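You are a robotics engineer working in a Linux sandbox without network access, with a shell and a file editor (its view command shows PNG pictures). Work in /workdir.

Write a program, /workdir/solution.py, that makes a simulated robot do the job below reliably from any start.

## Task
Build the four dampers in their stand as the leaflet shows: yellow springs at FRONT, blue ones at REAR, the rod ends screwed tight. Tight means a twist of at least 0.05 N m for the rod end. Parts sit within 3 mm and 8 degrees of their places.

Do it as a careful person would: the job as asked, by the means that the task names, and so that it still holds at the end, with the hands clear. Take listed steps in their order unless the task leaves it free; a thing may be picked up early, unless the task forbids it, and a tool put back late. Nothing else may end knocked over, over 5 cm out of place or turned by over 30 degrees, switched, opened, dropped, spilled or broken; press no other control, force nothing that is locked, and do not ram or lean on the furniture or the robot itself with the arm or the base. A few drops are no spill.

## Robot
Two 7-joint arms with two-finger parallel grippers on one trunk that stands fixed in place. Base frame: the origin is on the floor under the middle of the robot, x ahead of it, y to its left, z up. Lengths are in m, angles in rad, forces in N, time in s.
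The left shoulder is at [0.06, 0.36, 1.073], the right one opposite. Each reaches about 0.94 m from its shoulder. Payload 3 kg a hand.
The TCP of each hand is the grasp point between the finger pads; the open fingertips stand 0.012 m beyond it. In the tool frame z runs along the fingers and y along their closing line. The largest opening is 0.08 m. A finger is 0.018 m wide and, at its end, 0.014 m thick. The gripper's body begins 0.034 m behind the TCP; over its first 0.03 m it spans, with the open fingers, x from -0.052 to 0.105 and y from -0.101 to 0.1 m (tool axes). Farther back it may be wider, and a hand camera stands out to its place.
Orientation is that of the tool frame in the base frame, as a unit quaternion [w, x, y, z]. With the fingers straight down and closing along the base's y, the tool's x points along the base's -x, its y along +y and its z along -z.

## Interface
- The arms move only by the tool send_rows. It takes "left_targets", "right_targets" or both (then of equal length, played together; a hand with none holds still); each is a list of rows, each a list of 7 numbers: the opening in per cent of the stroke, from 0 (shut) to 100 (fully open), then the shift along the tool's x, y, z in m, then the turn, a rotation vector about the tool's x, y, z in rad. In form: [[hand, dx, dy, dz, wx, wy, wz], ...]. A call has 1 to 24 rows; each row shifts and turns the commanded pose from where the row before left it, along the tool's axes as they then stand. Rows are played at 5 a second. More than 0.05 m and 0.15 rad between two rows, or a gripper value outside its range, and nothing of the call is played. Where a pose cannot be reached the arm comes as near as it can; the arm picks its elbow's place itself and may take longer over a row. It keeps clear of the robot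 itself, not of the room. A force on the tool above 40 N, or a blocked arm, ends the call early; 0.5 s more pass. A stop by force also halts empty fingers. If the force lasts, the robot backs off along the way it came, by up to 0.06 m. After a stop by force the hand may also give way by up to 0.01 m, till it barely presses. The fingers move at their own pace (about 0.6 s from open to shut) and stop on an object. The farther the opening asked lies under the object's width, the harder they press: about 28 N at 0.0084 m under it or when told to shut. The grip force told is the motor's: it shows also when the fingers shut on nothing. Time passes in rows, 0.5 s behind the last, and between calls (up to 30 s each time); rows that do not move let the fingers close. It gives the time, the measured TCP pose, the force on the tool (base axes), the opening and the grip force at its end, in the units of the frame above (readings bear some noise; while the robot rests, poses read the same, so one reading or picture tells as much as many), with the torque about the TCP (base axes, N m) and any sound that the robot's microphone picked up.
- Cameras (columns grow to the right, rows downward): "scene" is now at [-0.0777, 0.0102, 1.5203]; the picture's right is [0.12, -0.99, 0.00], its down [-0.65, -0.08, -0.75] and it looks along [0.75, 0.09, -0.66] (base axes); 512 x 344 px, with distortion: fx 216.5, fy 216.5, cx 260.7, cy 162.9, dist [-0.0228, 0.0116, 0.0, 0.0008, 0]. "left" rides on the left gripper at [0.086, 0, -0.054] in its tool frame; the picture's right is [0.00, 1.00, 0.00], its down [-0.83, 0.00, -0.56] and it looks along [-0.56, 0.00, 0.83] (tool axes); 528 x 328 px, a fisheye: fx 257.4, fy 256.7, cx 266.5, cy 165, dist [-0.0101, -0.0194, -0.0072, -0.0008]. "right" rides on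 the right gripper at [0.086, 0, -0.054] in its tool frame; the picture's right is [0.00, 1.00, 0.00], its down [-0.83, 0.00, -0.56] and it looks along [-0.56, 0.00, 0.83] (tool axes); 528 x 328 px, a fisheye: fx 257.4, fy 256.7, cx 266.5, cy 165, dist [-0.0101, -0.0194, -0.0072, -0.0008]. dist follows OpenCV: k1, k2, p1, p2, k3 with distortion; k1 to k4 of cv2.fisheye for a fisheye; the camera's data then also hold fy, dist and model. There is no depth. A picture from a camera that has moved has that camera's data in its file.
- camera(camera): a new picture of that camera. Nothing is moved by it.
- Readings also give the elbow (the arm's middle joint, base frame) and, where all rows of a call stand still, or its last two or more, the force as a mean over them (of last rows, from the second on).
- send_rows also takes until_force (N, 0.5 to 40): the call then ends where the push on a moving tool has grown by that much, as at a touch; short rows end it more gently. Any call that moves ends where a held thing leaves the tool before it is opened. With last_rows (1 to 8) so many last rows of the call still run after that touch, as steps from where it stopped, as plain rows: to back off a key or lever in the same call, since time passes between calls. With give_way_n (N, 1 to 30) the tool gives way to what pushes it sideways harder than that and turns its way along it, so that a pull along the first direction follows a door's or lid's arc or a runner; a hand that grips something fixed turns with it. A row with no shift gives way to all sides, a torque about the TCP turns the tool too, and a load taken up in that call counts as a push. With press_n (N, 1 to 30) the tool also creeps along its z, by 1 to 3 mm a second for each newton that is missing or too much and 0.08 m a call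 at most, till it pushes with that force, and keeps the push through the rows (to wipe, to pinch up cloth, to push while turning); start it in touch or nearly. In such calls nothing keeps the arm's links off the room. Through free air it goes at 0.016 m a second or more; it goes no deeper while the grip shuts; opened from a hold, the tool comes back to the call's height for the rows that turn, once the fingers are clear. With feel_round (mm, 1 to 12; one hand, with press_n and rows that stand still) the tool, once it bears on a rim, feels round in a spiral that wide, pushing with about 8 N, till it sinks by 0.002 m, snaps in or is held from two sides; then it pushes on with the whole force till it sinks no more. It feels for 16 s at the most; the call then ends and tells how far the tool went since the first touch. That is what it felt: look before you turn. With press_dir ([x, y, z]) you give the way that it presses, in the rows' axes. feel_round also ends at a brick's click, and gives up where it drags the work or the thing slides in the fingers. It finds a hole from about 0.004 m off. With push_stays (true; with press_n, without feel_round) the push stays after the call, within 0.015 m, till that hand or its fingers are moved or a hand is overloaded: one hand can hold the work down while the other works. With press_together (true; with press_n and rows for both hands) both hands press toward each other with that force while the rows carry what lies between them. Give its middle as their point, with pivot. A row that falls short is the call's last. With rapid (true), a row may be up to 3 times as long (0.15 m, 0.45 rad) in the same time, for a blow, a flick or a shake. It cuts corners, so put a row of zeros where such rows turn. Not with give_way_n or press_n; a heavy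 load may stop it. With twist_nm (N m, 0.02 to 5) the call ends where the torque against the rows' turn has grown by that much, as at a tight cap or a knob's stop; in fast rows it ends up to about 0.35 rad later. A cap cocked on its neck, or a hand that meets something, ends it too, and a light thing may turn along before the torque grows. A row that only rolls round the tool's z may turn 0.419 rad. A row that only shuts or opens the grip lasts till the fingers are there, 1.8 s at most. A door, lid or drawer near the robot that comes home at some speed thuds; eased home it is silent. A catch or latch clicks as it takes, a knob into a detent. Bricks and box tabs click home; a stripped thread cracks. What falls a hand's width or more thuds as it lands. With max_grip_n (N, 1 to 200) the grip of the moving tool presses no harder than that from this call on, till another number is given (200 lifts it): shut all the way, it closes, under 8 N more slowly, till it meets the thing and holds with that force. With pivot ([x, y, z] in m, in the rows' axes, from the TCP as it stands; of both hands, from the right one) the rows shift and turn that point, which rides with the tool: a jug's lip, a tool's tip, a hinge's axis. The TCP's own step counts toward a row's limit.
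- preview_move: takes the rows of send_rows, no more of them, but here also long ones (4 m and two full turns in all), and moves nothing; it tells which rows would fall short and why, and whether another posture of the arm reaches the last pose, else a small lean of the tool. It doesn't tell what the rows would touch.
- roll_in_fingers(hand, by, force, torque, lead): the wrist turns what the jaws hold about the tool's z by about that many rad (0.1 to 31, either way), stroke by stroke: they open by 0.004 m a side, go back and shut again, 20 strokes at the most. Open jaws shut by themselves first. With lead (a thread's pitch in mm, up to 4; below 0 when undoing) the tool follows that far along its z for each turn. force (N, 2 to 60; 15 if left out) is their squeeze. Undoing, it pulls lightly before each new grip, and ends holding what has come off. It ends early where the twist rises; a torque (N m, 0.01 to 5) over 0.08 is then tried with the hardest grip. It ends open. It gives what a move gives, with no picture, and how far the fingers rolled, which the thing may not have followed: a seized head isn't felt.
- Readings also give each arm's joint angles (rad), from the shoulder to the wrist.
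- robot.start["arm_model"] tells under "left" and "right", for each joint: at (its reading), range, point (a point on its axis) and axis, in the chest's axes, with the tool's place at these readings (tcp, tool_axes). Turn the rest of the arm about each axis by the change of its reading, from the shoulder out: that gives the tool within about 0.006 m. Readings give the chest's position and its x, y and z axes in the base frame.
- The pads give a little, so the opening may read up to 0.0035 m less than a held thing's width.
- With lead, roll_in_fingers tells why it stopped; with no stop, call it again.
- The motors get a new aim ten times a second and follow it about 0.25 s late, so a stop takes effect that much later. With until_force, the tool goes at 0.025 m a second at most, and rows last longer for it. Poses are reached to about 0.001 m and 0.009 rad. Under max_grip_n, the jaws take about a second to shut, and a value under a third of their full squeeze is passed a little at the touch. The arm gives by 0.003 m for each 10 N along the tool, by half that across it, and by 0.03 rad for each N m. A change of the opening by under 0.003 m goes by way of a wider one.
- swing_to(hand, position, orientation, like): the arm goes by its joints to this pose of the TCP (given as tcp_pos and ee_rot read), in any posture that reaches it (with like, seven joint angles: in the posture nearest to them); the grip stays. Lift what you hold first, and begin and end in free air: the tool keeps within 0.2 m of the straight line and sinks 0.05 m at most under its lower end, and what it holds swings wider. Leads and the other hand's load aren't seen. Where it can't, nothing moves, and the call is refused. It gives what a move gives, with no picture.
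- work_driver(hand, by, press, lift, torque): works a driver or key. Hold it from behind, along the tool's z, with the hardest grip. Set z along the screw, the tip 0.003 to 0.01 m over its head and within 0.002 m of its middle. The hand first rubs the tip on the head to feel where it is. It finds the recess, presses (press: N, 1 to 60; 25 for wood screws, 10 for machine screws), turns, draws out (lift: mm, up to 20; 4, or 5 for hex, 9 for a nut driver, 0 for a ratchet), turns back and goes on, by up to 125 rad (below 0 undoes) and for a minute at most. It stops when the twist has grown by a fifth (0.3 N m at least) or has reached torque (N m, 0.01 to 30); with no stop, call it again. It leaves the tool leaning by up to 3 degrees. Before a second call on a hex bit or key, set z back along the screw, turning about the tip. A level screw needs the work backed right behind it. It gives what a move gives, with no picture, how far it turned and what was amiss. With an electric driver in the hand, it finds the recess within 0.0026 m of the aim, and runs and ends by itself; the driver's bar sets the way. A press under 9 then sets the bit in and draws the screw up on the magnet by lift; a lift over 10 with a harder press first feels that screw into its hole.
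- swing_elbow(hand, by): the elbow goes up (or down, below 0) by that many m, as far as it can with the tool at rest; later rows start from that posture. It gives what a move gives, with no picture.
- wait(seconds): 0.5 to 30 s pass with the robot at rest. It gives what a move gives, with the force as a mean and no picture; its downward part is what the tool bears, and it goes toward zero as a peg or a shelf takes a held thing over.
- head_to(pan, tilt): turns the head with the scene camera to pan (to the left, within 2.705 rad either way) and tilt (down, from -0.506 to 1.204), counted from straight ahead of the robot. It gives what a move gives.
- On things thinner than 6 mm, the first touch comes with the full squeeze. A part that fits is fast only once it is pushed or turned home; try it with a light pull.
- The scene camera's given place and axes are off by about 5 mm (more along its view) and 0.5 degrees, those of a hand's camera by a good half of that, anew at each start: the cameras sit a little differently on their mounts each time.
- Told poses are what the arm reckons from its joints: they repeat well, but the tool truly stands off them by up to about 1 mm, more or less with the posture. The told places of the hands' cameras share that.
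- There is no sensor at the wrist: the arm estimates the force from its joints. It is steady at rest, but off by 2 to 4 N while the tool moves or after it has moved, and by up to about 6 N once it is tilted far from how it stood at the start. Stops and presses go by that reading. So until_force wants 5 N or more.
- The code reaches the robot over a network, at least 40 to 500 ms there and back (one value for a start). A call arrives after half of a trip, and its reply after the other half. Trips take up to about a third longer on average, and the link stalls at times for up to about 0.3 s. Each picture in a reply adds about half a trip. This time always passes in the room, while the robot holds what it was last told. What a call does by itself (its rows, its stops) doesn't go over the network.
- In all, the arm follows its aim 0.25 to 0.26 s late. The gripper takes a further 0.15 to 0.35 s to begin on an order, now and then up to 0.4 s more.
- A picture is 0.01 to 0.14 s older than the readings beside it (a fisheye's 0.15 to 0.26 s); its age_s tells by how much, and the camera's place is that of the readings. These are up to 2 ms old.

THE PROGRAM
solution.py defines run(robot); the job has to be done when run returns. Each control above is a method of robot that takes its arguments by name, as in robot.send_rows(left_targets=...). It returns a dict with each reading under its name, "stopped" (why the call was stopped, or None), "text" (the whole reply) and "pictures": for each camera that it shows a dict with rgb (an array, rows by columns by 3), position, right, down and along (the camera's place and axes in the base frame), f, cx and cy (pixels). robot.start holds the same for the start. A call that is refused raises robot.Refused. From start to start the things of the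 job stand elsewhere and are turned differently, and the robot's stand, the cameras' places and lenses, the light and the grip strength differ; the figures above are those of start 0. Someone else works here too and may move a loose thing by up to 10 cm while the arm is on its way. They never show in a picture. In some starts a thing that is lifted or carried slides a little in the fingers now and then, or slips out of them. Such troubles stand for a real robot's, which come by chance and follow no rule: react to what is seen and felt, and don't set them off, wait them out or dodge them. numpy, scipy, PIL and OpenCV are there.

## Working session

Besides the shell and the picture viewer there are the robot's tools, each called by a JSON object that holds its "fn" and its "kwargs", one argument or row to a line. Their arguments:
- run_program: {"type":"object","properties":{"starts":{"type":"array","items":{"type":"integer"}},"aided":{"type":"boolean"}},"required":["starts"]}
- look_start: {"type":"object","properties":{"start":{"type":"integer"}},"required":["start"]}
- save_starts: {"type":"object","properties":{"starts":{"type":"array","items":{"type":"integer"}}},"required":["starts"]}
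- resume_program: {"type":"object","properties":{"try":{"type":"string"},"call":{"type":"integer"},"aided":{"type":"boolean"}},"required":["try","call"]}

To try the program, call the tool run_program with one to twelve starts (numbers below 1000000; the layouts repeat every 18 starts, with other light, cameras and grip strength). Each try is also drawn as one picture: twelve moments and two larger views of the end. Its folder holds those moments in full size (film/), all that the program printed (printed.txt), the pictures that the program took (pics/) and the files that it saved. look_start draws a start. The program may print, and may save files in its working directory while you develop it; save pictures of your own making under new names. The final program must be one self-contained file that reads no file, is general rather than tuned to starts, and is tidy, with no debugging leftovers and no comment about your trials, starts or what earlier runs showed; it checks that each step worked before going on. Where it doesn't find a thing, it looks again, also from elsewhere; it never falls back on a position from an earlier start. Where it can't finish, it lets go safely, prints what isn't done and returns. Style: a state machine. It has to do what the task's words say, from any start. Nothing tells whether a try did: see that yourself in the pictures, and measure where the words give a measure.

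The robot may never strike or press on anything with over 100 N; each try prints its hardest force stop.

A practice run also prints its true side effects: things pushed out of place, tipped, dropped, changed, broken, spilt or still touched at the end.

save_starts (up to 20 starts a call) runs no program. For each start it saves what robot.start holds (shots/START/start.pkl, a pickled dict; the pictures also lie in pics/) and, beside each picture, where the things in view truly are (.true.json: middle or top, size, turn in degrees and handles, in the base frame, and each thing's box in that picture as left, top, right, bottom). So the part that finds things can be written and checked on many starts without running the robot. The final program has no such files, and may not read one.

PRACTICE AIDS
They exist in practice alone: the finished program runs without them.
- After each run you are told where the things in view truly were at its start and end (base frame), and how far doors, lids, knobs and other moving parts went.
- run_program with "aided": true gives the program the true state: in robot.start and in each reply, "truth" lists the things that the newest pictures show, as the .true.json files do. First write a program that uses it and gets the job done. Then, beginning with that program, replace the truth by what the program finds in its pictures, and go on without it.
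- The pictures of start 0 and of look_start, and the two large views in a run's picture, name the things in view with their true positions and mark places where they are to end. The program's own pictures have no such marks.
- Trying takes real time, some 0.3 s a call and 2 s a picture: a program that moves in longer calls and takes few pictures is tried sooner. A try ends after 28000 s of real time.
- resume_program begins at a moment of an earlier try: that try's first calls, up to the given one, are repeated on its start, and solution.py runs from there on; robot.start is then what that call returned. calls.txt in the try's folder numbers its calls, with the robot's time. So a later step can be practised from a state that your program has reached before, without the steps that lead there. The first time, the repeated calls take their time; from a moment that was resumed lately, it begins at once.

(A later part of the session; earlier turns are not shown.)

```bash
cd /workdir && wc -l src/*.py && cat src/p4.py
```

```text
   70 src/c0.py
   57 src/p0.py
  192 src/p1.py
  286 src/p2.py
  278 src/p3.py
  633 src/p4.py
 1516 total
# ---------------------------------------------------------------- the job

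class Job:
    """The state machine. Each state is a method that gives the next state."""

    def __init__(self, robot):
        self.robot = robot
        self.arms = {hand: Arm(robot, hand) for hand in HANDS}
        self.arm = self.arms["left"]
        self.stand = {}  # the stand's x, y, z and yaw, as each arm sees them
        self.step = STEPS[0]
        self.done = set()
        self.setbacks = Counter()
        self.stock = []  # the parts seen on the bench
        self.pegs = []  # the parts as they have stood in their trays
        self.grasp = None
        self.after_pick = None  # the state that takes over the picked part
        self.held = None  # the part between the fingers, in the tool frame
        self.eye = None  # the rod end that is being screwed down

    def run(self):
        state = self.find_stand
        while state:
            try:
                state = state()
            except (Trouble, self.robot.Refused) as trouble:
                print(f"{state.__name__}: {trouble}")
                if state == self.finish:
                    break
                self.setbacks[self.step] += 1
                state = self.recover if self.setbacks[self.step] < PATIENCE + 4 else self.finish
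        for what, socket in STEPS:
            if (what, socket) not in self.done:
                print(f"Not done: {what} of damper {socket + 1}, counted from FRONT.")
        if len(self.done) == len(STEPS):
            print("All four dampers are built and tight.")

    # ------------------------------------------------------------ what is where

    def seat(self, kind, socket, view=None):
        """A part where it belongs. A view ties that place to the arm's present posture."""
        stand = self.stand[self.arm.hand]
        if view:
            seen, _, share = fit_stand([view], stand, STAND_ONLY)
            stand = seen if share > 0.45 else stand
        axes = turn(UP * (stand[3] + np.pi / 2))
        return Part(kind, stand[:3] + axes @ [(1.5 - socket) * SOCKET_PITCH, 0, KINDS[kind].seat], axes)

    def built(self, socket):
        """The kinds in a socket, from the bottom up."""
        return list(takewhile(lambda kind: (kind, socket) in self.done, DAMPERS[socket]))

    def obstacles(self, part, open_socket=None):
        """Points of all that a hand with this part must miss, but for what stands in one socket."""
        stand = self.stand[self.arm.hand]
        plate = shifts_within(PLATE_HALF * [1, 1, 0], 0.0104, turn(UP * stand[3])) - 2 * BLOCK_HALF[2] * UP
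        leaflet = BENCH_MIDDLE + [BENCH_HALF[0] + 0.01, 0, 0.15] + shifts_within((0, 0.22, 0.15), 0.02)
        points = [stand[:3] + plate, leaflet]
        points += [other.hull() for other in self.stock if other is not part]
        for peg in self.pegs:
            if not part.stands() or np.linalg.norm(peg.foot - part.foot) > 0.15:
                base = np.r_[peg.foot[:2], BENCH_MIDDLE[2] + TRAY_HEIGHT]
                points += [base + shifts_within((1, 1, 0), 1 / 3, peg.axes * TRAY_RIM), [base + UP * TRAY_HEIGHT]]
        for socket in range(4):
            points.append(self.seat("body", socket).at(-KINDS["body"].seat) + shifts_within((0.013, 0.013, 0), 0.013))
            points += [self.seat(kind, socket).hull() for kind in self.built(socket) if socket != open_socket]
        return np.concatenate(points)

    def hand_for(self, place):
        """The arm that reaches a place more easily."""
        return max(HANDS, key=lambda hand: self.arms[hand].slack(place, tool_axes()))

    # ------------------------------------------------------------ looking

    def survey(self):
        """Pictures of this arm's half of the bench, from other places after each setback."""
        side, attempt, views = SIDE[self.arm.hand], self.setbacks[self.step], []
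        self.arm.rise()
        self.arm.opening = STROKE
        for ahead, aside, yaw in ((-0.155, 0.36, 0.0), (-0.04, 0.26, -0.3), (-0.12, 0.1, 0.0)):
            place = BENCH_MIDDLE + [ahead, aside * side, 0.24] + 0.04 * min(attempt, 1) * heading(2.4 * attempt)
            self.arm.travel(place, tool_axes(yaw * side + 0.4 * np.sin(2 * attempt), 0.05))
            views.append(self.arm.look())
        return views

    def without_dampers(self, views):
        """Blinds views to what is built already."""
        for view, socket in product(views, range(4)):
            if self.built(socket):
                body = self.seat("body", socket)
                view.hide(body.at(0.0045) + shifts_within((1, 1, 1), 1, body.axes * [0.017, 0.015, BLOCK_HALF[2]]))
                view.hide(stack(self.built(socket), body).hull(0.004))
        return views

    def without_known(self, views):
        """Blinds views also to the parts in the trays."""
        for view, part in product(views, self.stock):
            view.hide(part.hull(0.002))
        return self.without_dampers(views)

    def spot(self, views, sample, floor, leans):
        middle = BENCH_MIDDLE + [0, 0.45 * BENCH_HALF[1] * SIDE[self.arm.hand], 0]
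        return spot_parts(views, resting_poses(sample, floor, leans), middle, BENCH_HALF * [1, 0.55])

    def take_stock(self, hand):
        """Notes the parts in the trays on one side of the bench. Gives the views."""
        self.use(hand)
        views = self.without_dampers(self.survey())
        self.stock = [part for part in self.stock if part.spec.hand != hand]
        for kind in KINDS:
            if KINDS[kind].hand == hand and any(step[0] == kind and step not in self.done for step in STEPS):
                taken = [part.foot for part in self.stock] + [self.seat("body", socket).foot for socket in range(4)]
                parts = self.spot(views, Part(kind), self.stand[hand][2] + KINDS[kind].tray, [0])
                self.stock += tray_row([part for part in parts if cdist([part.foot], taken).min() > 0.03], self.pegs)
        self.pegs += [part for part in self.stock
                      if all(np.linalg.norm(part.foot - peg.foot) > 0.01 for peg in self.pegs)]
        return views

    def look_round(self, place):
        """Pictures of a place from three sides."""
        arm, views = self.arm, []
        arm.rise()
        arm.opening = STROKE
        for yaw in arm.azimuth(place) + np.array([-0.9, 0, 0.9]) + 0.3 * np.sin(2 * self.setbacks[self.step]):
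            spot, axes = np.r_[place[:2], CARRY_HEIGHT] - 0.015 * heading(yaw), tool_axes(yaw, 0.1)
            arm.travel(spot - heading(arm.azimuth(spot)) * max(0.02 - arm.slack(spot, axes), 0), axes)
            views.append(arm.look())
        return views

    def next_seat(self, kind, socket, view):
        """Where a part goes on the damper as it stands in this view, which has to be about upright."""
        seat, below = self.seat(kind, socket, view), self.built(socket)
        if below:
            damper = stack(below, seat)
            found = best_match([view], [damper], shifts_within((0.0015, 0.0015, 0), 0.0005))
            if found.match < 0.45 and view.sees(damper.hull()).mean() > 0.7:
                raise Trouble("the damper does not stand upright")
        if "cup" in below:
            cup = stack(["cup"], seat)
            found = best_match([view], [cup], shifts_within((0.002, 0.002, 0), 0.0005))
            found = fit_part([view], found, np.array([0.001, 0.001, 0.0002, 0.01, 0.01, 0.0]))
            if found.confirmed():
                return seat.posed(seat.foot + 0.7 * (found.foot - cup.foot) * [1, 1, 0])
        return seat

    def measure_held(self, view):
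        """Finds how the part sits in the fingers: it may have slid or tipped since it was taken."""
        place, axes = self.arm.pose()
        part = self.held.posed(place - axes @ self.grasp.axes.T @ self.grasp.place, axes @ self.grasp.axes.T)
        frame = turn(UP * self.arm.yaw_of(place, axes))
        pivot = (place - part.foot) @ part.axes[:, 2]
        if part.kind == "cup":
            part = Part("cup", part.foot, part.axes, shape=HELD_CUP)
        found = find_in_fingers(view, part, frame, pivot)
        if found.match > 0.35:
            self.note_held(found)

    # ------------------------------------------------------------ handling

    def use(self, hand):
        """Gives the bench to one arm."""
        self.arm, other = self.arms[hand], self.arms[OTHER[hand]]
        if np.linalg.norm(other.aim - self.arm.aim) < 0.15:
            other.set_jaws(self.grasp.opening)
            other.move(other.aim - 0.04 * other.axes[:, 2], step=0.01)
            other.raise_elbow()
            other.move(other.aim - 0.08 * other.axes[:, 2], step=0.02)
        other.park()
        if self.held is None and abs(self.arm.read("joint angles")[2]) > 0.7:
            self.arm.park()
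        return self.arm

    def in_hand(self):
        place, axes = self.arm.pose()
        return self.held.posed(place + axes @ self.held.foot, axes @ self.held.axes)

    def note_held(self, part):
        place, axes = self.arm.pose()
        self.held = part.posed((part.foot - place) @ axes, axes.T @ part.axes)

    def close_on(self, grasp):
        """Brings a hand that hovers over a part to its grasp and shuts it."""
        arm, place = self.arms[grasp.hand], grasp.hand_at(grasp.part)[0]
        arm.misses.append(grasp.hand_at(grasp.part))
        arm.move(place, step=0.005, until_force=15)
        arm.settle(place)
        arm.set_jaws(grasp.part.spec.jaws[2])
        if not arm.holds(grasp):
            raise Trouble(f"the fingers did not get the {grasp.part.kind}")
        arm.misses.pop()
        self.arm, self.grasp = arm, grasp
        self.note_held(grasp.part)

    def check_grip(self):
        if not self.arm.holds(self.grasp):
            raise Trouble(f"the {self.held.kind} slipped out of the fingers")

    def lift_out(self):
        self.arm.move(np.r_[self.arm.aim[:2], min(self.arm.aim[2] + 0.03, CARRY_HEIGHT)], step=0.008)
        self.check_grip()

    def carry_low(self, place, axes):
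        """Carries the part to a pose. It stays low while it has room, so that it cannot fall far."""
        arm, obstacles, hull = self.arm, self.obstacles(self.grasp.part), self.held.hull()
        level = np.r_[place[:2], arm.aim[2]]

        def has_room(pose):
            return (arm.slack(*pose) > 0.012 and clearance(*pose, arm.width(), obstacles) > 0.007
                    and cdist(pose[0] + hull @ pose[1].T, obstacles).min() > 0.012)

        def route(bend):
            poses = [(spot, arm.axes) for spot in np.linspace(arm.aim, bend, 5)]
            poses += zip(np.linspace(bend, level, 41), arm.turning(level, axes, 40))
            free = list(takewhile(has_room, poses))
            left_over = np.linalg.norm(free[-1][0] - level) if len(free) > 5 else np.inf
            return left_over + 0.5 * np.linalg.norm(bend - arm.aim), bend, free

        sidesteps = [arm.aim + 0.04 * heading(angle) for angle in middles(0, 2 * np.pi, 12)]
        sidesteps = [spot for spot in sidesteps if spot[0] > min(arm.aim[0], BENCH_MIDDLE[0])]  # not toward the edge
        cost, bend, free = min(map(route, [arm.aim] + sidesteps), key=lambda found: found[0])
        trays_known = len(self.pegs) in (8, 16)
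        if trays_known and cost < np.linalg.norm(level - arm.aim):
            arm.move(bend, step=0.01)
            self.check_grip()
            arm.move(*free[-1], step=0.02)
            self.check_grip()
        if np.linalg.norm(level - arm.aim) < 0.003:
            arm.move(place, axes)
        else:
            arm.travel(place, axes)

    def let_go(self):
        """Takes the load off the part, then opens."""
        self.arm.push(self.arm.pose()[0] + UP * 0.0004)
        self.arm.set_jaws(self.held.spec.jaws[0])
        self.held = None

    def set_down(self, goal):
        axes = self.grasp.hand_at(goal)[1]
        place = goal.foot - axes @ self.held.foot
        self.arm.travel(np.r_[place[:2], CARRY_HEIGHT], axes)
        if self.arm.push(place + UP * 0.016, step=0.005, until_force=15):
            self.arm.settle(place + UP * 0.016)
            self.arm.lower(place)
        self.let_go()
        self.arm.rise()

    def lifts_damper(self, socket):
        """Tries with a light pull whether the rod end has taken the thread."""
        arm, rest = self.arm, self.arm.pose()[0]
        views = []
        for height in (0.002, 0.007):
            arm.push(rest + UP * height)
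            views.append(arm.look())
        lifted = rose_with_hand(*views, stack(self.built(socket)[1:], self.seat("rod end", socket)))
        if lifted:
            arm.lower(rest)
        return lifted

    # ------------------------------------------------------------ planning

    def plan_to_seat(self, part, giving=None):
        """Plans to put a part on the step's damper; giving is the grasp of a hand that holds it out."""
        goals = self.seat(*self.step).spins(2 if part.kind == "body" else 36)
        giver = giving and hand_hull(*giving.hand_at(part), part.spec.jaws[1])
        arm = self.arms[OTHER[giving.hand] if giving else self.hand_for(part.foot)]
        return plan_grasp(arm, part, top_grips(part, bool(giving)), goals, self.obstacles(part, self.step[1]), giver)

    def plan_to_pass(self, part):
        """Plans to take up a fallen part by its lower end and to hold its top out to the other hand."""
        obstacles, grasps, plans = self.obstacles(part), [], []
        ways = [part, part.turned(turn(UP * np.pi), part.length / 2)] if "spring" in part.kind else [part]
        for arm, way in product(self.arms.values(), ways):
            grips = fallen_grips(way, part.spec.low_grip, 0.1 if part.kind == "rod end" else 0.4)
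            grasps += rate_grips(arm, way, grips, obstacles)
        for grasp in sorted(grasps, key=lambda grasp: grasp.cost):
            if plans and grasp.cost + 8 > min(cheapest(plans).cost, WORST_COST):
                break
            pitch = np.clip(np.arctan2(-grasp.axes[2, 0], -grasp.axes[2, 2]), -np.pi / 2, np.pi / 2)
            if part.kind == "body" and grasp.axes[2, 0] > -0.975:  # the camera has to see the lug slantwise from below
                continue
            axes = tool_axes(-SIDE[grasp.hand] * np.sign(pitch) * np.pi / 2, pitch) @ grasp.axes.T
            goal = part.posed(MEETING_PLACE - axes @ grasp.place, axes)
            plans.append(grasp._replace(goal=goal, cost=grasp.cost + self.plan_to_seat(goal, grasp).cost))
        return cheapest(plans)

    def plan_to_shift(self, part):
        """Plans to lay a fallen part that is hard to get at on a clear spot, its top away from the robot."""
        obstacles, middle, plans = self.obstacles(part), part.length / 2, []
        height = BENCH_MIDDLE[2] + part.at(middle)[2] - part.hull()[:, 2].min()
        spots = np.r_[MEETING_PLACE[:2], height] + shifts_within((0.02, 0.12, 0), 0.02)
< truncated lines 300-339 >
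...35] - back * heading(yaw * side), tool_axes(yaw * side, pitch))
            views.append(arm.look())
        guesses = [guess + np.r_[k * SOCKET_PITCH * heading(guess[3] + np.pi / 2), 0] for k in (-1, 0, 1)]
        stand, mount, share = max((fit_stand(views, near, STAND_AND_MOUNT) for near in guesses), key=lambda fit: fit[2])
        if share < 0.55:
            raise Trouble("the stand is not seen clearly")
        self.stand[arm.hand], arm.mount = stand, mount
        self.setbacks.clear()
        self.take_stock(arm.hand)
        return self.next_step if len(self.stand) == 2 else self.find_stand

    def next_step(self):
        """Takes the stages in their order. Within a stage, a step that keeps failing waits for the others."""
        given_up = [socket for (_, socket), count in self.setbacks.items() if count >= PATIENCE]
        for stage in STAGES:
            steps = [step for step in stage if step not in self.done and step[1] not in given_up]
            if steps:
                self.step = min(steps, key=lambda step: self.setbacks[step] > 3)
                return {"tightening": self.find_eye, "inspection": self.inspect}.get(self.step[0], self.find_part)
        return self.finish

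    def find_part(self):
        """Chooses a part from its tray. One that is missing there is looked for first, while there is most room."""
        kind = self.step[0]
        if not any(part.kind == kind for part in self.stock):
            self.take_stock(KINDS[kind].hand)
        wanted = sum(step[0] == kind and step not in self.done for step in STEPS)
        at_hand = sum(part.kind == kind for part in self.stock)
        if at_hand == 0 or at_hand < wanted and self.setbacks[self.step] < 5:
            return self.find_stray
        return self.choose_part

    def choose_part(self):
        grasps = [self.plan_to_seat(part) for part in self.stock if part.kind == self.step[0]]
        if not grasps:
            raise Trouble(f"no {self.step[0]} is seen that a hand can get at")
        self.grasp, self.after_pick = cheapest(grasps), self.carry_part
        return self.pick_part

    def find_stray(self):
        """Searches the whole bench for a part that has fallen or been moved."""
        kind, socket = self.step
        sample = whole_damper(DAMPERS[socket][1]) if ("rod end", socket) in self.done else Part(kind)
        for hand in (sample.spec.hand, OTHER[sample.spec.hand]):
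            views = self.take_stock(hand)
            guesses = [guess for floor in BENCH_MIDDLE[2] + np.array([0, TRAY_HEIGHT - 0.002])
                       for guess in self.spot(self.without_known(views), sample, floor, sample.spec.fallen)]
            for guess in sorted(guesses, key=lambda part: -part.match)[:3]:
                part = measure_stray(self.without_known(self.look_round(guess.at(guess.length / 2))), guess)
                if part.clear():
                    self.grasp, self.after_pick = self.plan_for_stray(part)
                    if self.grasp.cost < WORST_COST:
                        return self.pick_part
        return self.choose_part

    # ------------------------------------------------------------ states: putting a part on

    def pick_part(self):
        grasp, part = self.grasp, self.grasp.part
        if grasp.cost > WORST_COST:
            raise Trouble(f"there is no room to take the {part.kind}")
        arm = self.use(grasp.hand)
        self.stock = [other for other in self.stock if other is not part]
        place, axes = grasp.hand_at(part)
        above = part.at(part.length + 0.03) - place if part.stands() else UP * 0.04
        arm.rise()
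        arm.opening = grasp.opening
        arm.travel(place + above, axes)
        views = [arm.look()]
        found = best_match(views, [part], shifts_within((0.006, 0.006, 0), 0.0005))
        spread = np.array([0.002, 0.002, 0.0002, 0.002, 0.002, 0.05 * part.lies()])
        found = fit_part(views, found, spread, pivot=part.length / 2)
        if not found.confirmed():
            raise Trouble(f"the {part.kind} is no longer where it was")
        place, axes = grasp.hand_at(found)
        arm.move(place + 0.7 * above, axes)
        self.close_on(grasp._replace(part=found))
        return self.after_pick

    def carry_part(self):
        axes = self.grasp.hand_at(self.grasp.goal)[1]
        self.lift_out()
        self.carry_low(self.seat(*self.step).at(KINDS[self.step[0]].entry + 0.03) - axes @ self.held.foot, axes)
        self.check_grip()
        return self.insert_part

    def insert_part(self):
        """Lowers the part to its seat; where it catches, looks again and tries a little to the side."""
        arm, (kind, socket) = self.arm, self.step
        entry, axes = KINDS[kind].entry, arm.axes
        nudges = [(ahead, aside, 0) for ahead, aside in NUDGES]
        if kind == "body":
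            nudges[1:1] = [(0, 0, twist) for twist in (0.14, -0.14, 0.28, -0.28)]
        for ahead, aside, twist in nudges:
            view = arm.look()
            self.measure_held(view)
            if self.in_hand().lean() > 0.06:
                axes = tipped(axes @ self.held.axes[:, 2]).T @ axes
            turned = turn(UP * twist) @ axes
            place = (self.next_seat(kind, socket, view).foot - turned @ self.held.foot
                     + turn(UP * arm.yaw_of(arm.aim, axes)) @ [ahead, aside, 0] * MM)
            arm.settle(place + UP * (entry + 0.005), turned)
            high = arm.lower(place, entry * (kind == "body"))
            self.check_grip()
            if high < max(0.003, entry / 3) and (kind != "rod end" or self.lifts_damper(socket)):
                self.let_go()
                return self.check_part
            arm.move(place + UP * (max(entry, high) + 0.02), step=0.005)
        raise Trouble(f"the {kind} does not go in")

    def check_part(self):
        arm, (kind, socket) = self.arm, self.step
        arm.move(np.r_[arm.aim[:2], CARRY_HEIGHT - 0.035], step=0.008)
        view = arm.look()
        seat = self.seat(kind, socket, view)
        found = best_match([view], seat.spins(12 if kind == "rod end" else 1, np.pi),
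                           shifts_within((0.0015, 0.0015, 0.001), 0.0005))
        if not found.confirmed():
            raise Trouble(f"the {kind} is not seen in its place")
        self.done.add(self.step)
        return self.next_step

    # ------------------------------------------------------------ states: screwing a rod end down

    def measure_eye(self):
        """Looks at the step's rod end with the nearer arm. Gives it and how far it is screwed down."""
        place = self.seat("rod end", self.step[1]).foot
        self.use(self.hand_for(place))
        views = self.look_round(place)
        seat = self.seat("rod end", self.step[1], views[1])
        eye = best_match(views, seat.spins(24, np.pi), shifts_within((0.0015, 0.0015, 0.003), 0.0005) - UP * 0.002)
        eye = fit_part(views, eye, np.array([0.0005, 0.0005, 0.001, 0.005, 0.005, 0.1]))
        if not eye.confirmed():
            raise Trouble("the rod end is not seen on its rod")
        return eye, seat.foot[2] - eye.foot[2]

    def find_eye(self):
        self.eye, _ = self.measure_eye()
        self.arm.set_gap(RUNNING_GAP)
        return self.run_down

    def run_down(self):
        """Turns the rod end till it is snug, with the jaws as a spanner that is lifted off between half turns."""
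        arm, socket = self.arm, self.step[1]
        first = arm.middle_yaw(self.eye.foot) + 2.5
        yaw, sunk = self.eye.yaw(), self.seat("rod end", socket).foot[2] - self.eye.foot[2]
        for _ in range(24):
            yaw, height = first - (first - yaw) % np.pi, 0.029 - np.clip(sunk, 0, THREAD_TRAVEL)
            arm.move(self.seat("rod end", socket).at(height + 0.014), tool_axes(yaw), swing=0.14)
            view = arm.look()
            seat = self.next_seat("rod end", socket, view)
            eye = best_match([view], seat.spins(24, np.pi), shifts_within((0.002, 0.002, 0.003), 0.0005) - UP * 0.002)
            if abs(wrap(eye.yaw() - yaw, np.pi)) > 0.4:
                yaw = eye.yaw()
                continue
            place = seat.at(height)
            arm.settle(place + UP * 0.011)
            arm.push(place + UP * 0.005)
            if arm.pose()[0][2] - arm.aim[2] > 0.0018:
                raise Trouble("the jaws do not go over the rod end's eye")
            arm.move(place, step=0.003)
            while yaw > first - 3.55 and arm.twist() < SNUG and arm.width() < 0.0128:
                angle = arm.roll(min(0.3 if arm.twist() > 0.016 else 0.7, yaw - first + 3.6))
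                yaw, sunk = yaw - angle, sunk + angle * THREAD_LEAD
            snug = arm.twist() >= SNUG or arm.width() >= 0.0128
            yaw = self.ease_off(0.35)
            if snug:
                return self.tighten
            arm.move(place + UP * 0.014, step=0.004)
        raise Trouble("the rod end does not run down")

    def ease_off(self, play):
        """Turns the jaws back till they bear no load, then to the middle of their play. Gives their yaw."""
        arm = self.arm
        for _ in range(12):
            if arm.read("grasp_force") < 1.5:
                break
            arm.roll(-0.1)
        yaw = arm.yaw_of(arm.aim, arm.axes) + play
        arm.move(arm.aim, tool_axes(yaw))
        return yaw

    def tighten(self):
        """Turns on with narrower jaws till two readings in a row show the full twist."""
        arm, twists = self.arm, [0.0]
        last = arm.middle_yaw(arm.aim) - 2.55
        arm.set_gap(TIGHTENING_GAP)
        while min(twists[-2:]) < TIGHT and arm.width() < 0.0128 and arm.yaw_of(arm.aim, arm.axes) > last:
            arm.roll(0.08 if twists[-1] > 0.05 else 0.2)
            twists.append(arm.twist())
        self.ease_off(0.2)
        arm.move(arm.aim + UP * 0.014, step=0.004)
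        if min(twists[-2:]) < 0.9 * TIGHT:
            raise Trouble("the rod end is not tight yet")
        self.done.add(self.step)
        return self.next_step

    def inspect(self):
        if self.measure_eye()[1] < THREAD_TRAVEL - 0.0015:
            self.done.discard(("tightening", self.step[1]))
            raise Trouble("the rod end is not all the way down")
        self.done.add(self.step)
        return self.next_step

    # ------------------------------------------------------------ states: after a mishap

    def recover(self):
        """Frees the hand: what it still holds goes back where it came from."""
        arm = self.use(self.arm.hand)
        if self.held is not None and arm.holds(self.grasp):
            with suppress(Trouble):
                if self.after_pick == self.straighten:
                    self.let_go()
                else:
                    self.set_down(self.grasp.part)
        self.held = None
        arm.set_jaws(max(arm.opening, arm.width() + 0.008, 0.02) if arm.opening < 0.03 else arm.opening)
        arm.rise()
        self.stock = [part for part in self.stock if part.kind != self.step[0]]
        return self.examine if len(self.stand) == 2 else self.find_stand

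    def examine(self):
        """Finds out what the step's socket holds, whether that is seated and whether it stands upright."""
        socket = self.step[1]
        self.use(self.hand_for(self.seat("body", socket).foot))
        hinge = self.seat("body", socket).at(0.0055)
        views = self.look_round(hinge)
        kinds = DAMPERS[socket][:len(self.built(socket)) + 1]
        for kind in reversed(kinds):
            seat = self.seat(kind, socket)
            part, middle = find_on_damper(views, seat, hinge), seat.length / 2
            if not (part.confirmed() if (kind, socket) in self.done else part.clear()):
                self.done -= {(kind, socket), ("tightening", socket)}
                continue
            axis = part.at(middle) - hinge
            lean, high = np.arccos(unit(axis)[2]), np.linalg.norm(axis) - (seat.at(middle) - hinge)[2]
            if self.setbacks[self.step] >= PATIENCE:
                break
            if high > 0.003 + 0.015 * lean and kind == self.step[0] != "rod end":
                self.grasp, self.after_pick = self.plan_to_seat(part), self.carry_part
                return self.pick_part
            self.done.add((kind, socket))
            if lean > 0.04:
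                self.grasp, self.after_pick = self.plan_to_straighten(hinge, axis, high), self.straighten
                return self.pick_part
            break
        if "rod end" in kinds and not self.built(socket):  # a rod end keeps a fallen damper together
            self.done |= {(kind, socket) for kind in kinds[1:]}
        return self.next_step

    def straighten(self):
        """Swings a leaning damper upright by its top."""
        place, axes = self.grasp.hand_at(self.grasp.goal)
        self.arm.move(place + UP * 0.003, axes, step=0.002, swing=0.03)
        self.arm.lower(place)
        self.let_go()
        self.setbacks[self.step] += 1
        return self.examine

    def hold_out(self):
        """Turns a fallen part's top toward the other hand."""
        self.lift_out()
        self.arm.travel(MEETING_PLACE, tool_axes())
        self.arm.move(*self.grasp.hand_at(self.grasp.goal))
        self.check_grip()
        if self.held.kind == "body":
            self.note_held(measure_lug(self.arm.look(), self.in_hand()))
        return self.take_over

    def take_over(self):
        """The other hand measures the part that is held out, and takes it from its top."""
        taker, part, views = self.arms[OTHER[self.arm.hand]], self.in_hand(), []
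        taker.opening = self.grasp.opening
        for yaw in np.array([-2.3, -1.57, -0.8]) * SIDE[taker.hand]:
            taker.move(part.at(part.length + 0.06), tipped(part.axes[:, 2]) @ tool_axes(yaw))
            views.append(taker.look())
        found = best_match(views, [part], shifts_within((0.004, 0.004, 0.004), 0.0008))
        found = fit_part(views, found, np.array([0.002, 0.002, 0.002, 0.03, 0.03, 0.0]), pivot=part.length / 2)
        giving = self.grasp._replace(place=-self.held.foot @ self.held.axes, axes=self.held.axes.T)
        grasp = self.plan_to_seat(found if found.match > 0.4 else part, giving)
        if grasp.cost > WORST_COST:
            raise Trouble(f"there is no room to take the {part.kind} over")
        place, axes = grasp.hand_at(grasp.part)
        taker.move(taker.aim, axes)
        taker.move(place + 0.03 * grasp.part.axes[:, 2], step=0.01)
        self.close_on(grasp)
        self.grasp = grasp._replace(part=grasp.goal.posed(np.r_[MEETING_PLACE[:2], BENCH_MIDDLE[2]]))  # to put it down
        self.use(taker.hand)
        return self.carry_part

    def lay_aside(self):
        self.set_down(self.grasp.goal)
        self.setbacks[self.step] += 1
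        return self.next_step

    def finish(self):
        if self.held is not None:
            self.recover()
        self.use(self.arm.hand).park()


def run(robot):
    Job(robot).run()
```

```bash
cd /workdir && sed -n 298,342p src/p4.py; cat src/c0.py src/p0.py
```

```text
            plan = plan_grasp(arm, part, fallen_grips(part, share * middle, 0.7, skew), goals, obstacles)
            plans.append(plan._replace(cost=plan.cost + 4 * abs(share - 1) + skew_cost(part, skew, obstacles)))
        return cheapest(plans)

    def plan_to_straighten(self, hinge, axis, high):
        """Plans to take the step's damper by its top; it leans along this axis and has risen by so much."""
        socket = self.step[1]
        top = self.seat(self.built(socket)[:3][-1], socket)
        leaning, obstacles = top.turned(tipped(axis), hinge[2] - top.foot[2]), self.obstacles(top, socket)
        leaning = leaning.posed(leaning.at(np.clip(high, 0, 0.005)))
        on_the_way = np.concatenate([obstacles - back * unit(axis) for back in (0, 0.01, 0.02, 0.03)])
        return cheapest(plan_grasp(arm, leaning, top_grips(leaning), [top], obstacles, on_the_way)
                        for arm in self.arms.values())

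    def plan_for_stray(self, part):
        """Gives a grasp for a part outside its tray, and the state that follows the pick."""
        if part.stands():
            return self.plan_to_seat(part), self.carry_part
        direct, detour = self.plan_to_pass(part), self.plan_to_shift(part)
        if min(detour.cost + DETOUR_COST, WORST_COST) < direct.cost:
            return detour, self.lay_aside
        return direct, self.hold_out

    # ------------------------------------------------------------ states: finding things

    def find_stand(self):
        """Measures the stand with one arm, and with it the mount of that arm's camera."""
        arm = self.use("left" if "right" in self.stand else "right")
        guess = spot_stand(self.survey())
        if guess is None:
            raise Trouble("the stand is not seen")
        side, views = SIDE[arm.hand], []
        for yaw, pitch, back in ((0, 0.4, 0.09), (0.9, 0, 0.02), (0, -0.15, 0.03), (-1.3, 0.2, 0.05), (-2.4, 0, 0.01)):
            arm.move(guess[:3] + [-0.01, 0.02 * side, 0.135] - back * heading(yaw * side), tool_axes(yaw * side, pitch))
            views.append(arm.look())
        guesses = [guess + np.r_[k * SOCKET_PITCH * heading(guess[3] + np.pi / 2), 0] for k in (-1, 0, 1)]
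        stand, mount, share = max((fit_stand(views, near, STAND_AND_MOUNT) for near in guesses), key=lambda fit: fit[2])
        if share < 0.55:
            raise Trouble("the stand is not seen clearly")
        self.stand[arm.hand], arm.mount = stand, mount
        self.setbacks.clear()
        self.take_stock(arm.hand)
        return self.next_step if len(self.stand) == 2 else self.find_stand

    def next_step(self):
# ---------------------------------------------------------------- the robot, the bench and the parts

STROKE = 0.08
WRIST_MIDDLE = 0.785
CAMERA_PLACE = np.array([0.086, 0.0, -0.054])
CAMERA_AXES = np.array([[0.0, 1.0, 0.0], [-0.829, 0.0, -0.559], [-0.559, 0.0, 0.829]]).T

BENCH_MIDDLE = np.array([0.735, 0.035, 0.74])
BENCH_HALF = np.array([0.185, 0.52])
CARRY_HEIGHT = BENCH_MIDDLE[2] + 0.19
MEETING_PLACE = BENCH_MIDDLE + [-0.085, 0.0, 0.23]
GRID_STEP = 0.002
TILE = 13

SOCKET_PITCH = 0.056
TRAY_PITCH = 0.044
TRAY_HEIGHT = 0.012
TRAY_RIM = np.array([0.028, 0.024, 0.0])  # how far a tray reaches round a peg
STAND_HEIGHT = 0.02
BLOCK_HALF = np.array([0.012, 0.014, 0.0065])
LUG_HALF = np.array([0.005, 0.0025, 0.001])
PLATE_HALF = np.array([0.0415, 0.1245, 0.002])
# How far a fit may change the stand's x, y, z and yaw, and the camera's place and axes.
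STAND_AND_MOUNT = [0.02, 0.02, 0.0003, 0.1] + [0.003] * 3 + [0.006] * 3
STAND_ONLY = [0.002, 0.002, 0.0003, 0.005] + [0.00001] * 6

BLACK, WHITE, ORANGE, YELLOW, BLUE, METAL, WHITE_WALL = range(7)

# shape: cylinders as height of the middle, radius, half length (mm), axis (1 is y, 2 is z) and colour.
# tray, seat: the foot's height over the stand's top. entry: how far the part slides down to its seat.
# grip, low_grip: the TCP's height over the foot, for a hand that puts the part on and one that passes it on.
# jaws: open, on the part, asked for. match: the least for a find. fallen: its leans at rest after a fall.
Kind = namedtuple("Kind", "shape hand tray seat entry grip low_grip jaws match fallen")
KINDS = {
    "body": Kind([(25.2, 12.6, 2.5, 2, ORANGE), (5.5, 5.5, 3.5, 1, BLACK), (16, 10.6, 4.7, 2, BLACK),
                  (44, 8.6, 16.5, 2, METAL), (64.3, 5.4, 3.9, 2, BLACK), (82, 1.8, 14, 2, WHITE)],
                 "left", -0.015, -0.011, 0.011, 0.066, 0.04, (0.028, 0.017, 0.009), 0.48, (1.4, 1.72)),
    "yellow spring": Kind([(26, 11.8, 25.2, 2, YELLOW)],
                          "left", -0.008, 0.018, 0.068, 0.041, 0.014, (0.034, 0.0235, 0.018), 0.55, (1.57, 0)),
    "blue spring": Kind([(26, 11.8, 25.2, 2, BLUE)],
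                        "left", -0.008, 0.018, 0.068, 0.041, 0.014, (0.034, 0.0235, 0.018), 0.55, (1.57, 0)),
    "cup": Kind([(6.8, 12.5, 3.05, 2, WHITE), (11, 5.8, 1.5, 2, WHITE)],
                "right", -0.008, 0.066, 0.02, 0.014, 0.003, (0.034, 0.025, 0.019), 0.76, (0, 1.57, 3.14)),
    "rod end": Kind([(6.7, 4.4, 6.7, 2, BLACK), (18.9, 6.1, 3.05, 1, BLACK)],
                    "right", -0.008, 0.083, 0.003, 0.016, -0.002, (0.022, 0.0088, 0.0), 0.62, (1.6, 0)),
}
# Between the fingers a cup's top lies in shadow; its wall stands out.
HELD_CUP = [(6.7, 12.5, 2.8, 2, WHITE_WALL)]

# The leaflet's stages, each a list of steps. Sockets count from the FRONT end of the stand.
STAGES = [[("body", socket) for socket in (3, 2, 1, 0)],
          [("yellow spring", 1), ("yellow spring", 0), ("blue spring", 3), ("blue spring", 2)],
          [("cup", socket) for socket in range(4)],
          [("rod end", socket) for socket in range(4)],
          [("tightening", socket) for socket in (3, 2, 1, 0)],
          [("inspection", socket) for socket in range(4)]]
STEPS = sum(STAGES, [])
DAMPERS = [[kind for kind in KINDS if (kind, socket) in STEPS] for socket in range(4)]
# Where a part that catches is tried, in mm toward the camera and to its side.
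NUDGES = [(0.6, 0), (1.8, 0), (-0.6, 0), (0.6, 1.2), (0.6, -1.2), (2.9, 0), (-1.7, 0), (1.8, 1), (1.8, -1)]
PATIENCE = 10  # setbacks at one step
WORST_COST, DETOUR_COST = 100, 30  # of a grasp

THREAD_LEAD = 0.0007 / (2 * np.pi)
THREAD_TRAVEL = 0.004
EYE_DIAGONAL = 0.0145
RUNNING_GAP, TIGHTENING_GAP = 0.0112, 0.0087
SNUG, TIGHT = 0.028, 0.075  # N m


"""Builds four dampers in their stand: bodies, springs, cups, then rod ends screwed tight.

Lengths are in m, angles in rad, forces in N; positions are in the robot's base frame.
"""
from collections import Counter, namedtuple
from contextlib import suppress
from copy import copy
from itertools import combinations, product, takewhile

import cv2
import numpy as np
from scipy.spatial.distance import cdist
from scipy.spatial.transform import Rotation

MM = 0.001
UP = np.array([0.0, 0.0, 1.0])
HANDS = ("left", "right")
SIDE = {"left": 1.0, "right": -1.0}
OTHER = {"left": "right", "right": "left"}


def turn(vector):
    return Rotation.from_rotvec(vector).as_matrix()


def turn_vector(matrix):
    return Rotation.from_matrix(matrix).as_rotvec()


def unit(vector):
    return vector / (np.linalg.norm(vector, axis=-1, keepdims=True) + 1e-12)


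def heading(angle):
    return np.array([np.cos(angle), np.sin(angle), 0.0])


def wrap(angle, period=2 * np.pi):
    return (angle + period / 2) % period - period / 2


def tool_axes(yaw=0.0, pitch=0.0):
    """Fingers down, the camera facing along yaw; pitch tips the fingers forward."""
    return turn(UP * yaw) @ turn([0.0, -pitch, 0.0]) @ np.diag([-1.0, 1.0, -1.0])


def middles(low, high, count):
    """The middles of about count equal pieces of a range."""
    count = max(int(count), 1)
    return low + (np.arange(count) + 0.5) * (high - low) / count


def tipped(direction):
    """The shortest turn from straight up to this direction."""
    return turn(unit(np.cross(UP, direction)) * np.arccos(np.clip(unit(direction)[2], -1, 1)))
```

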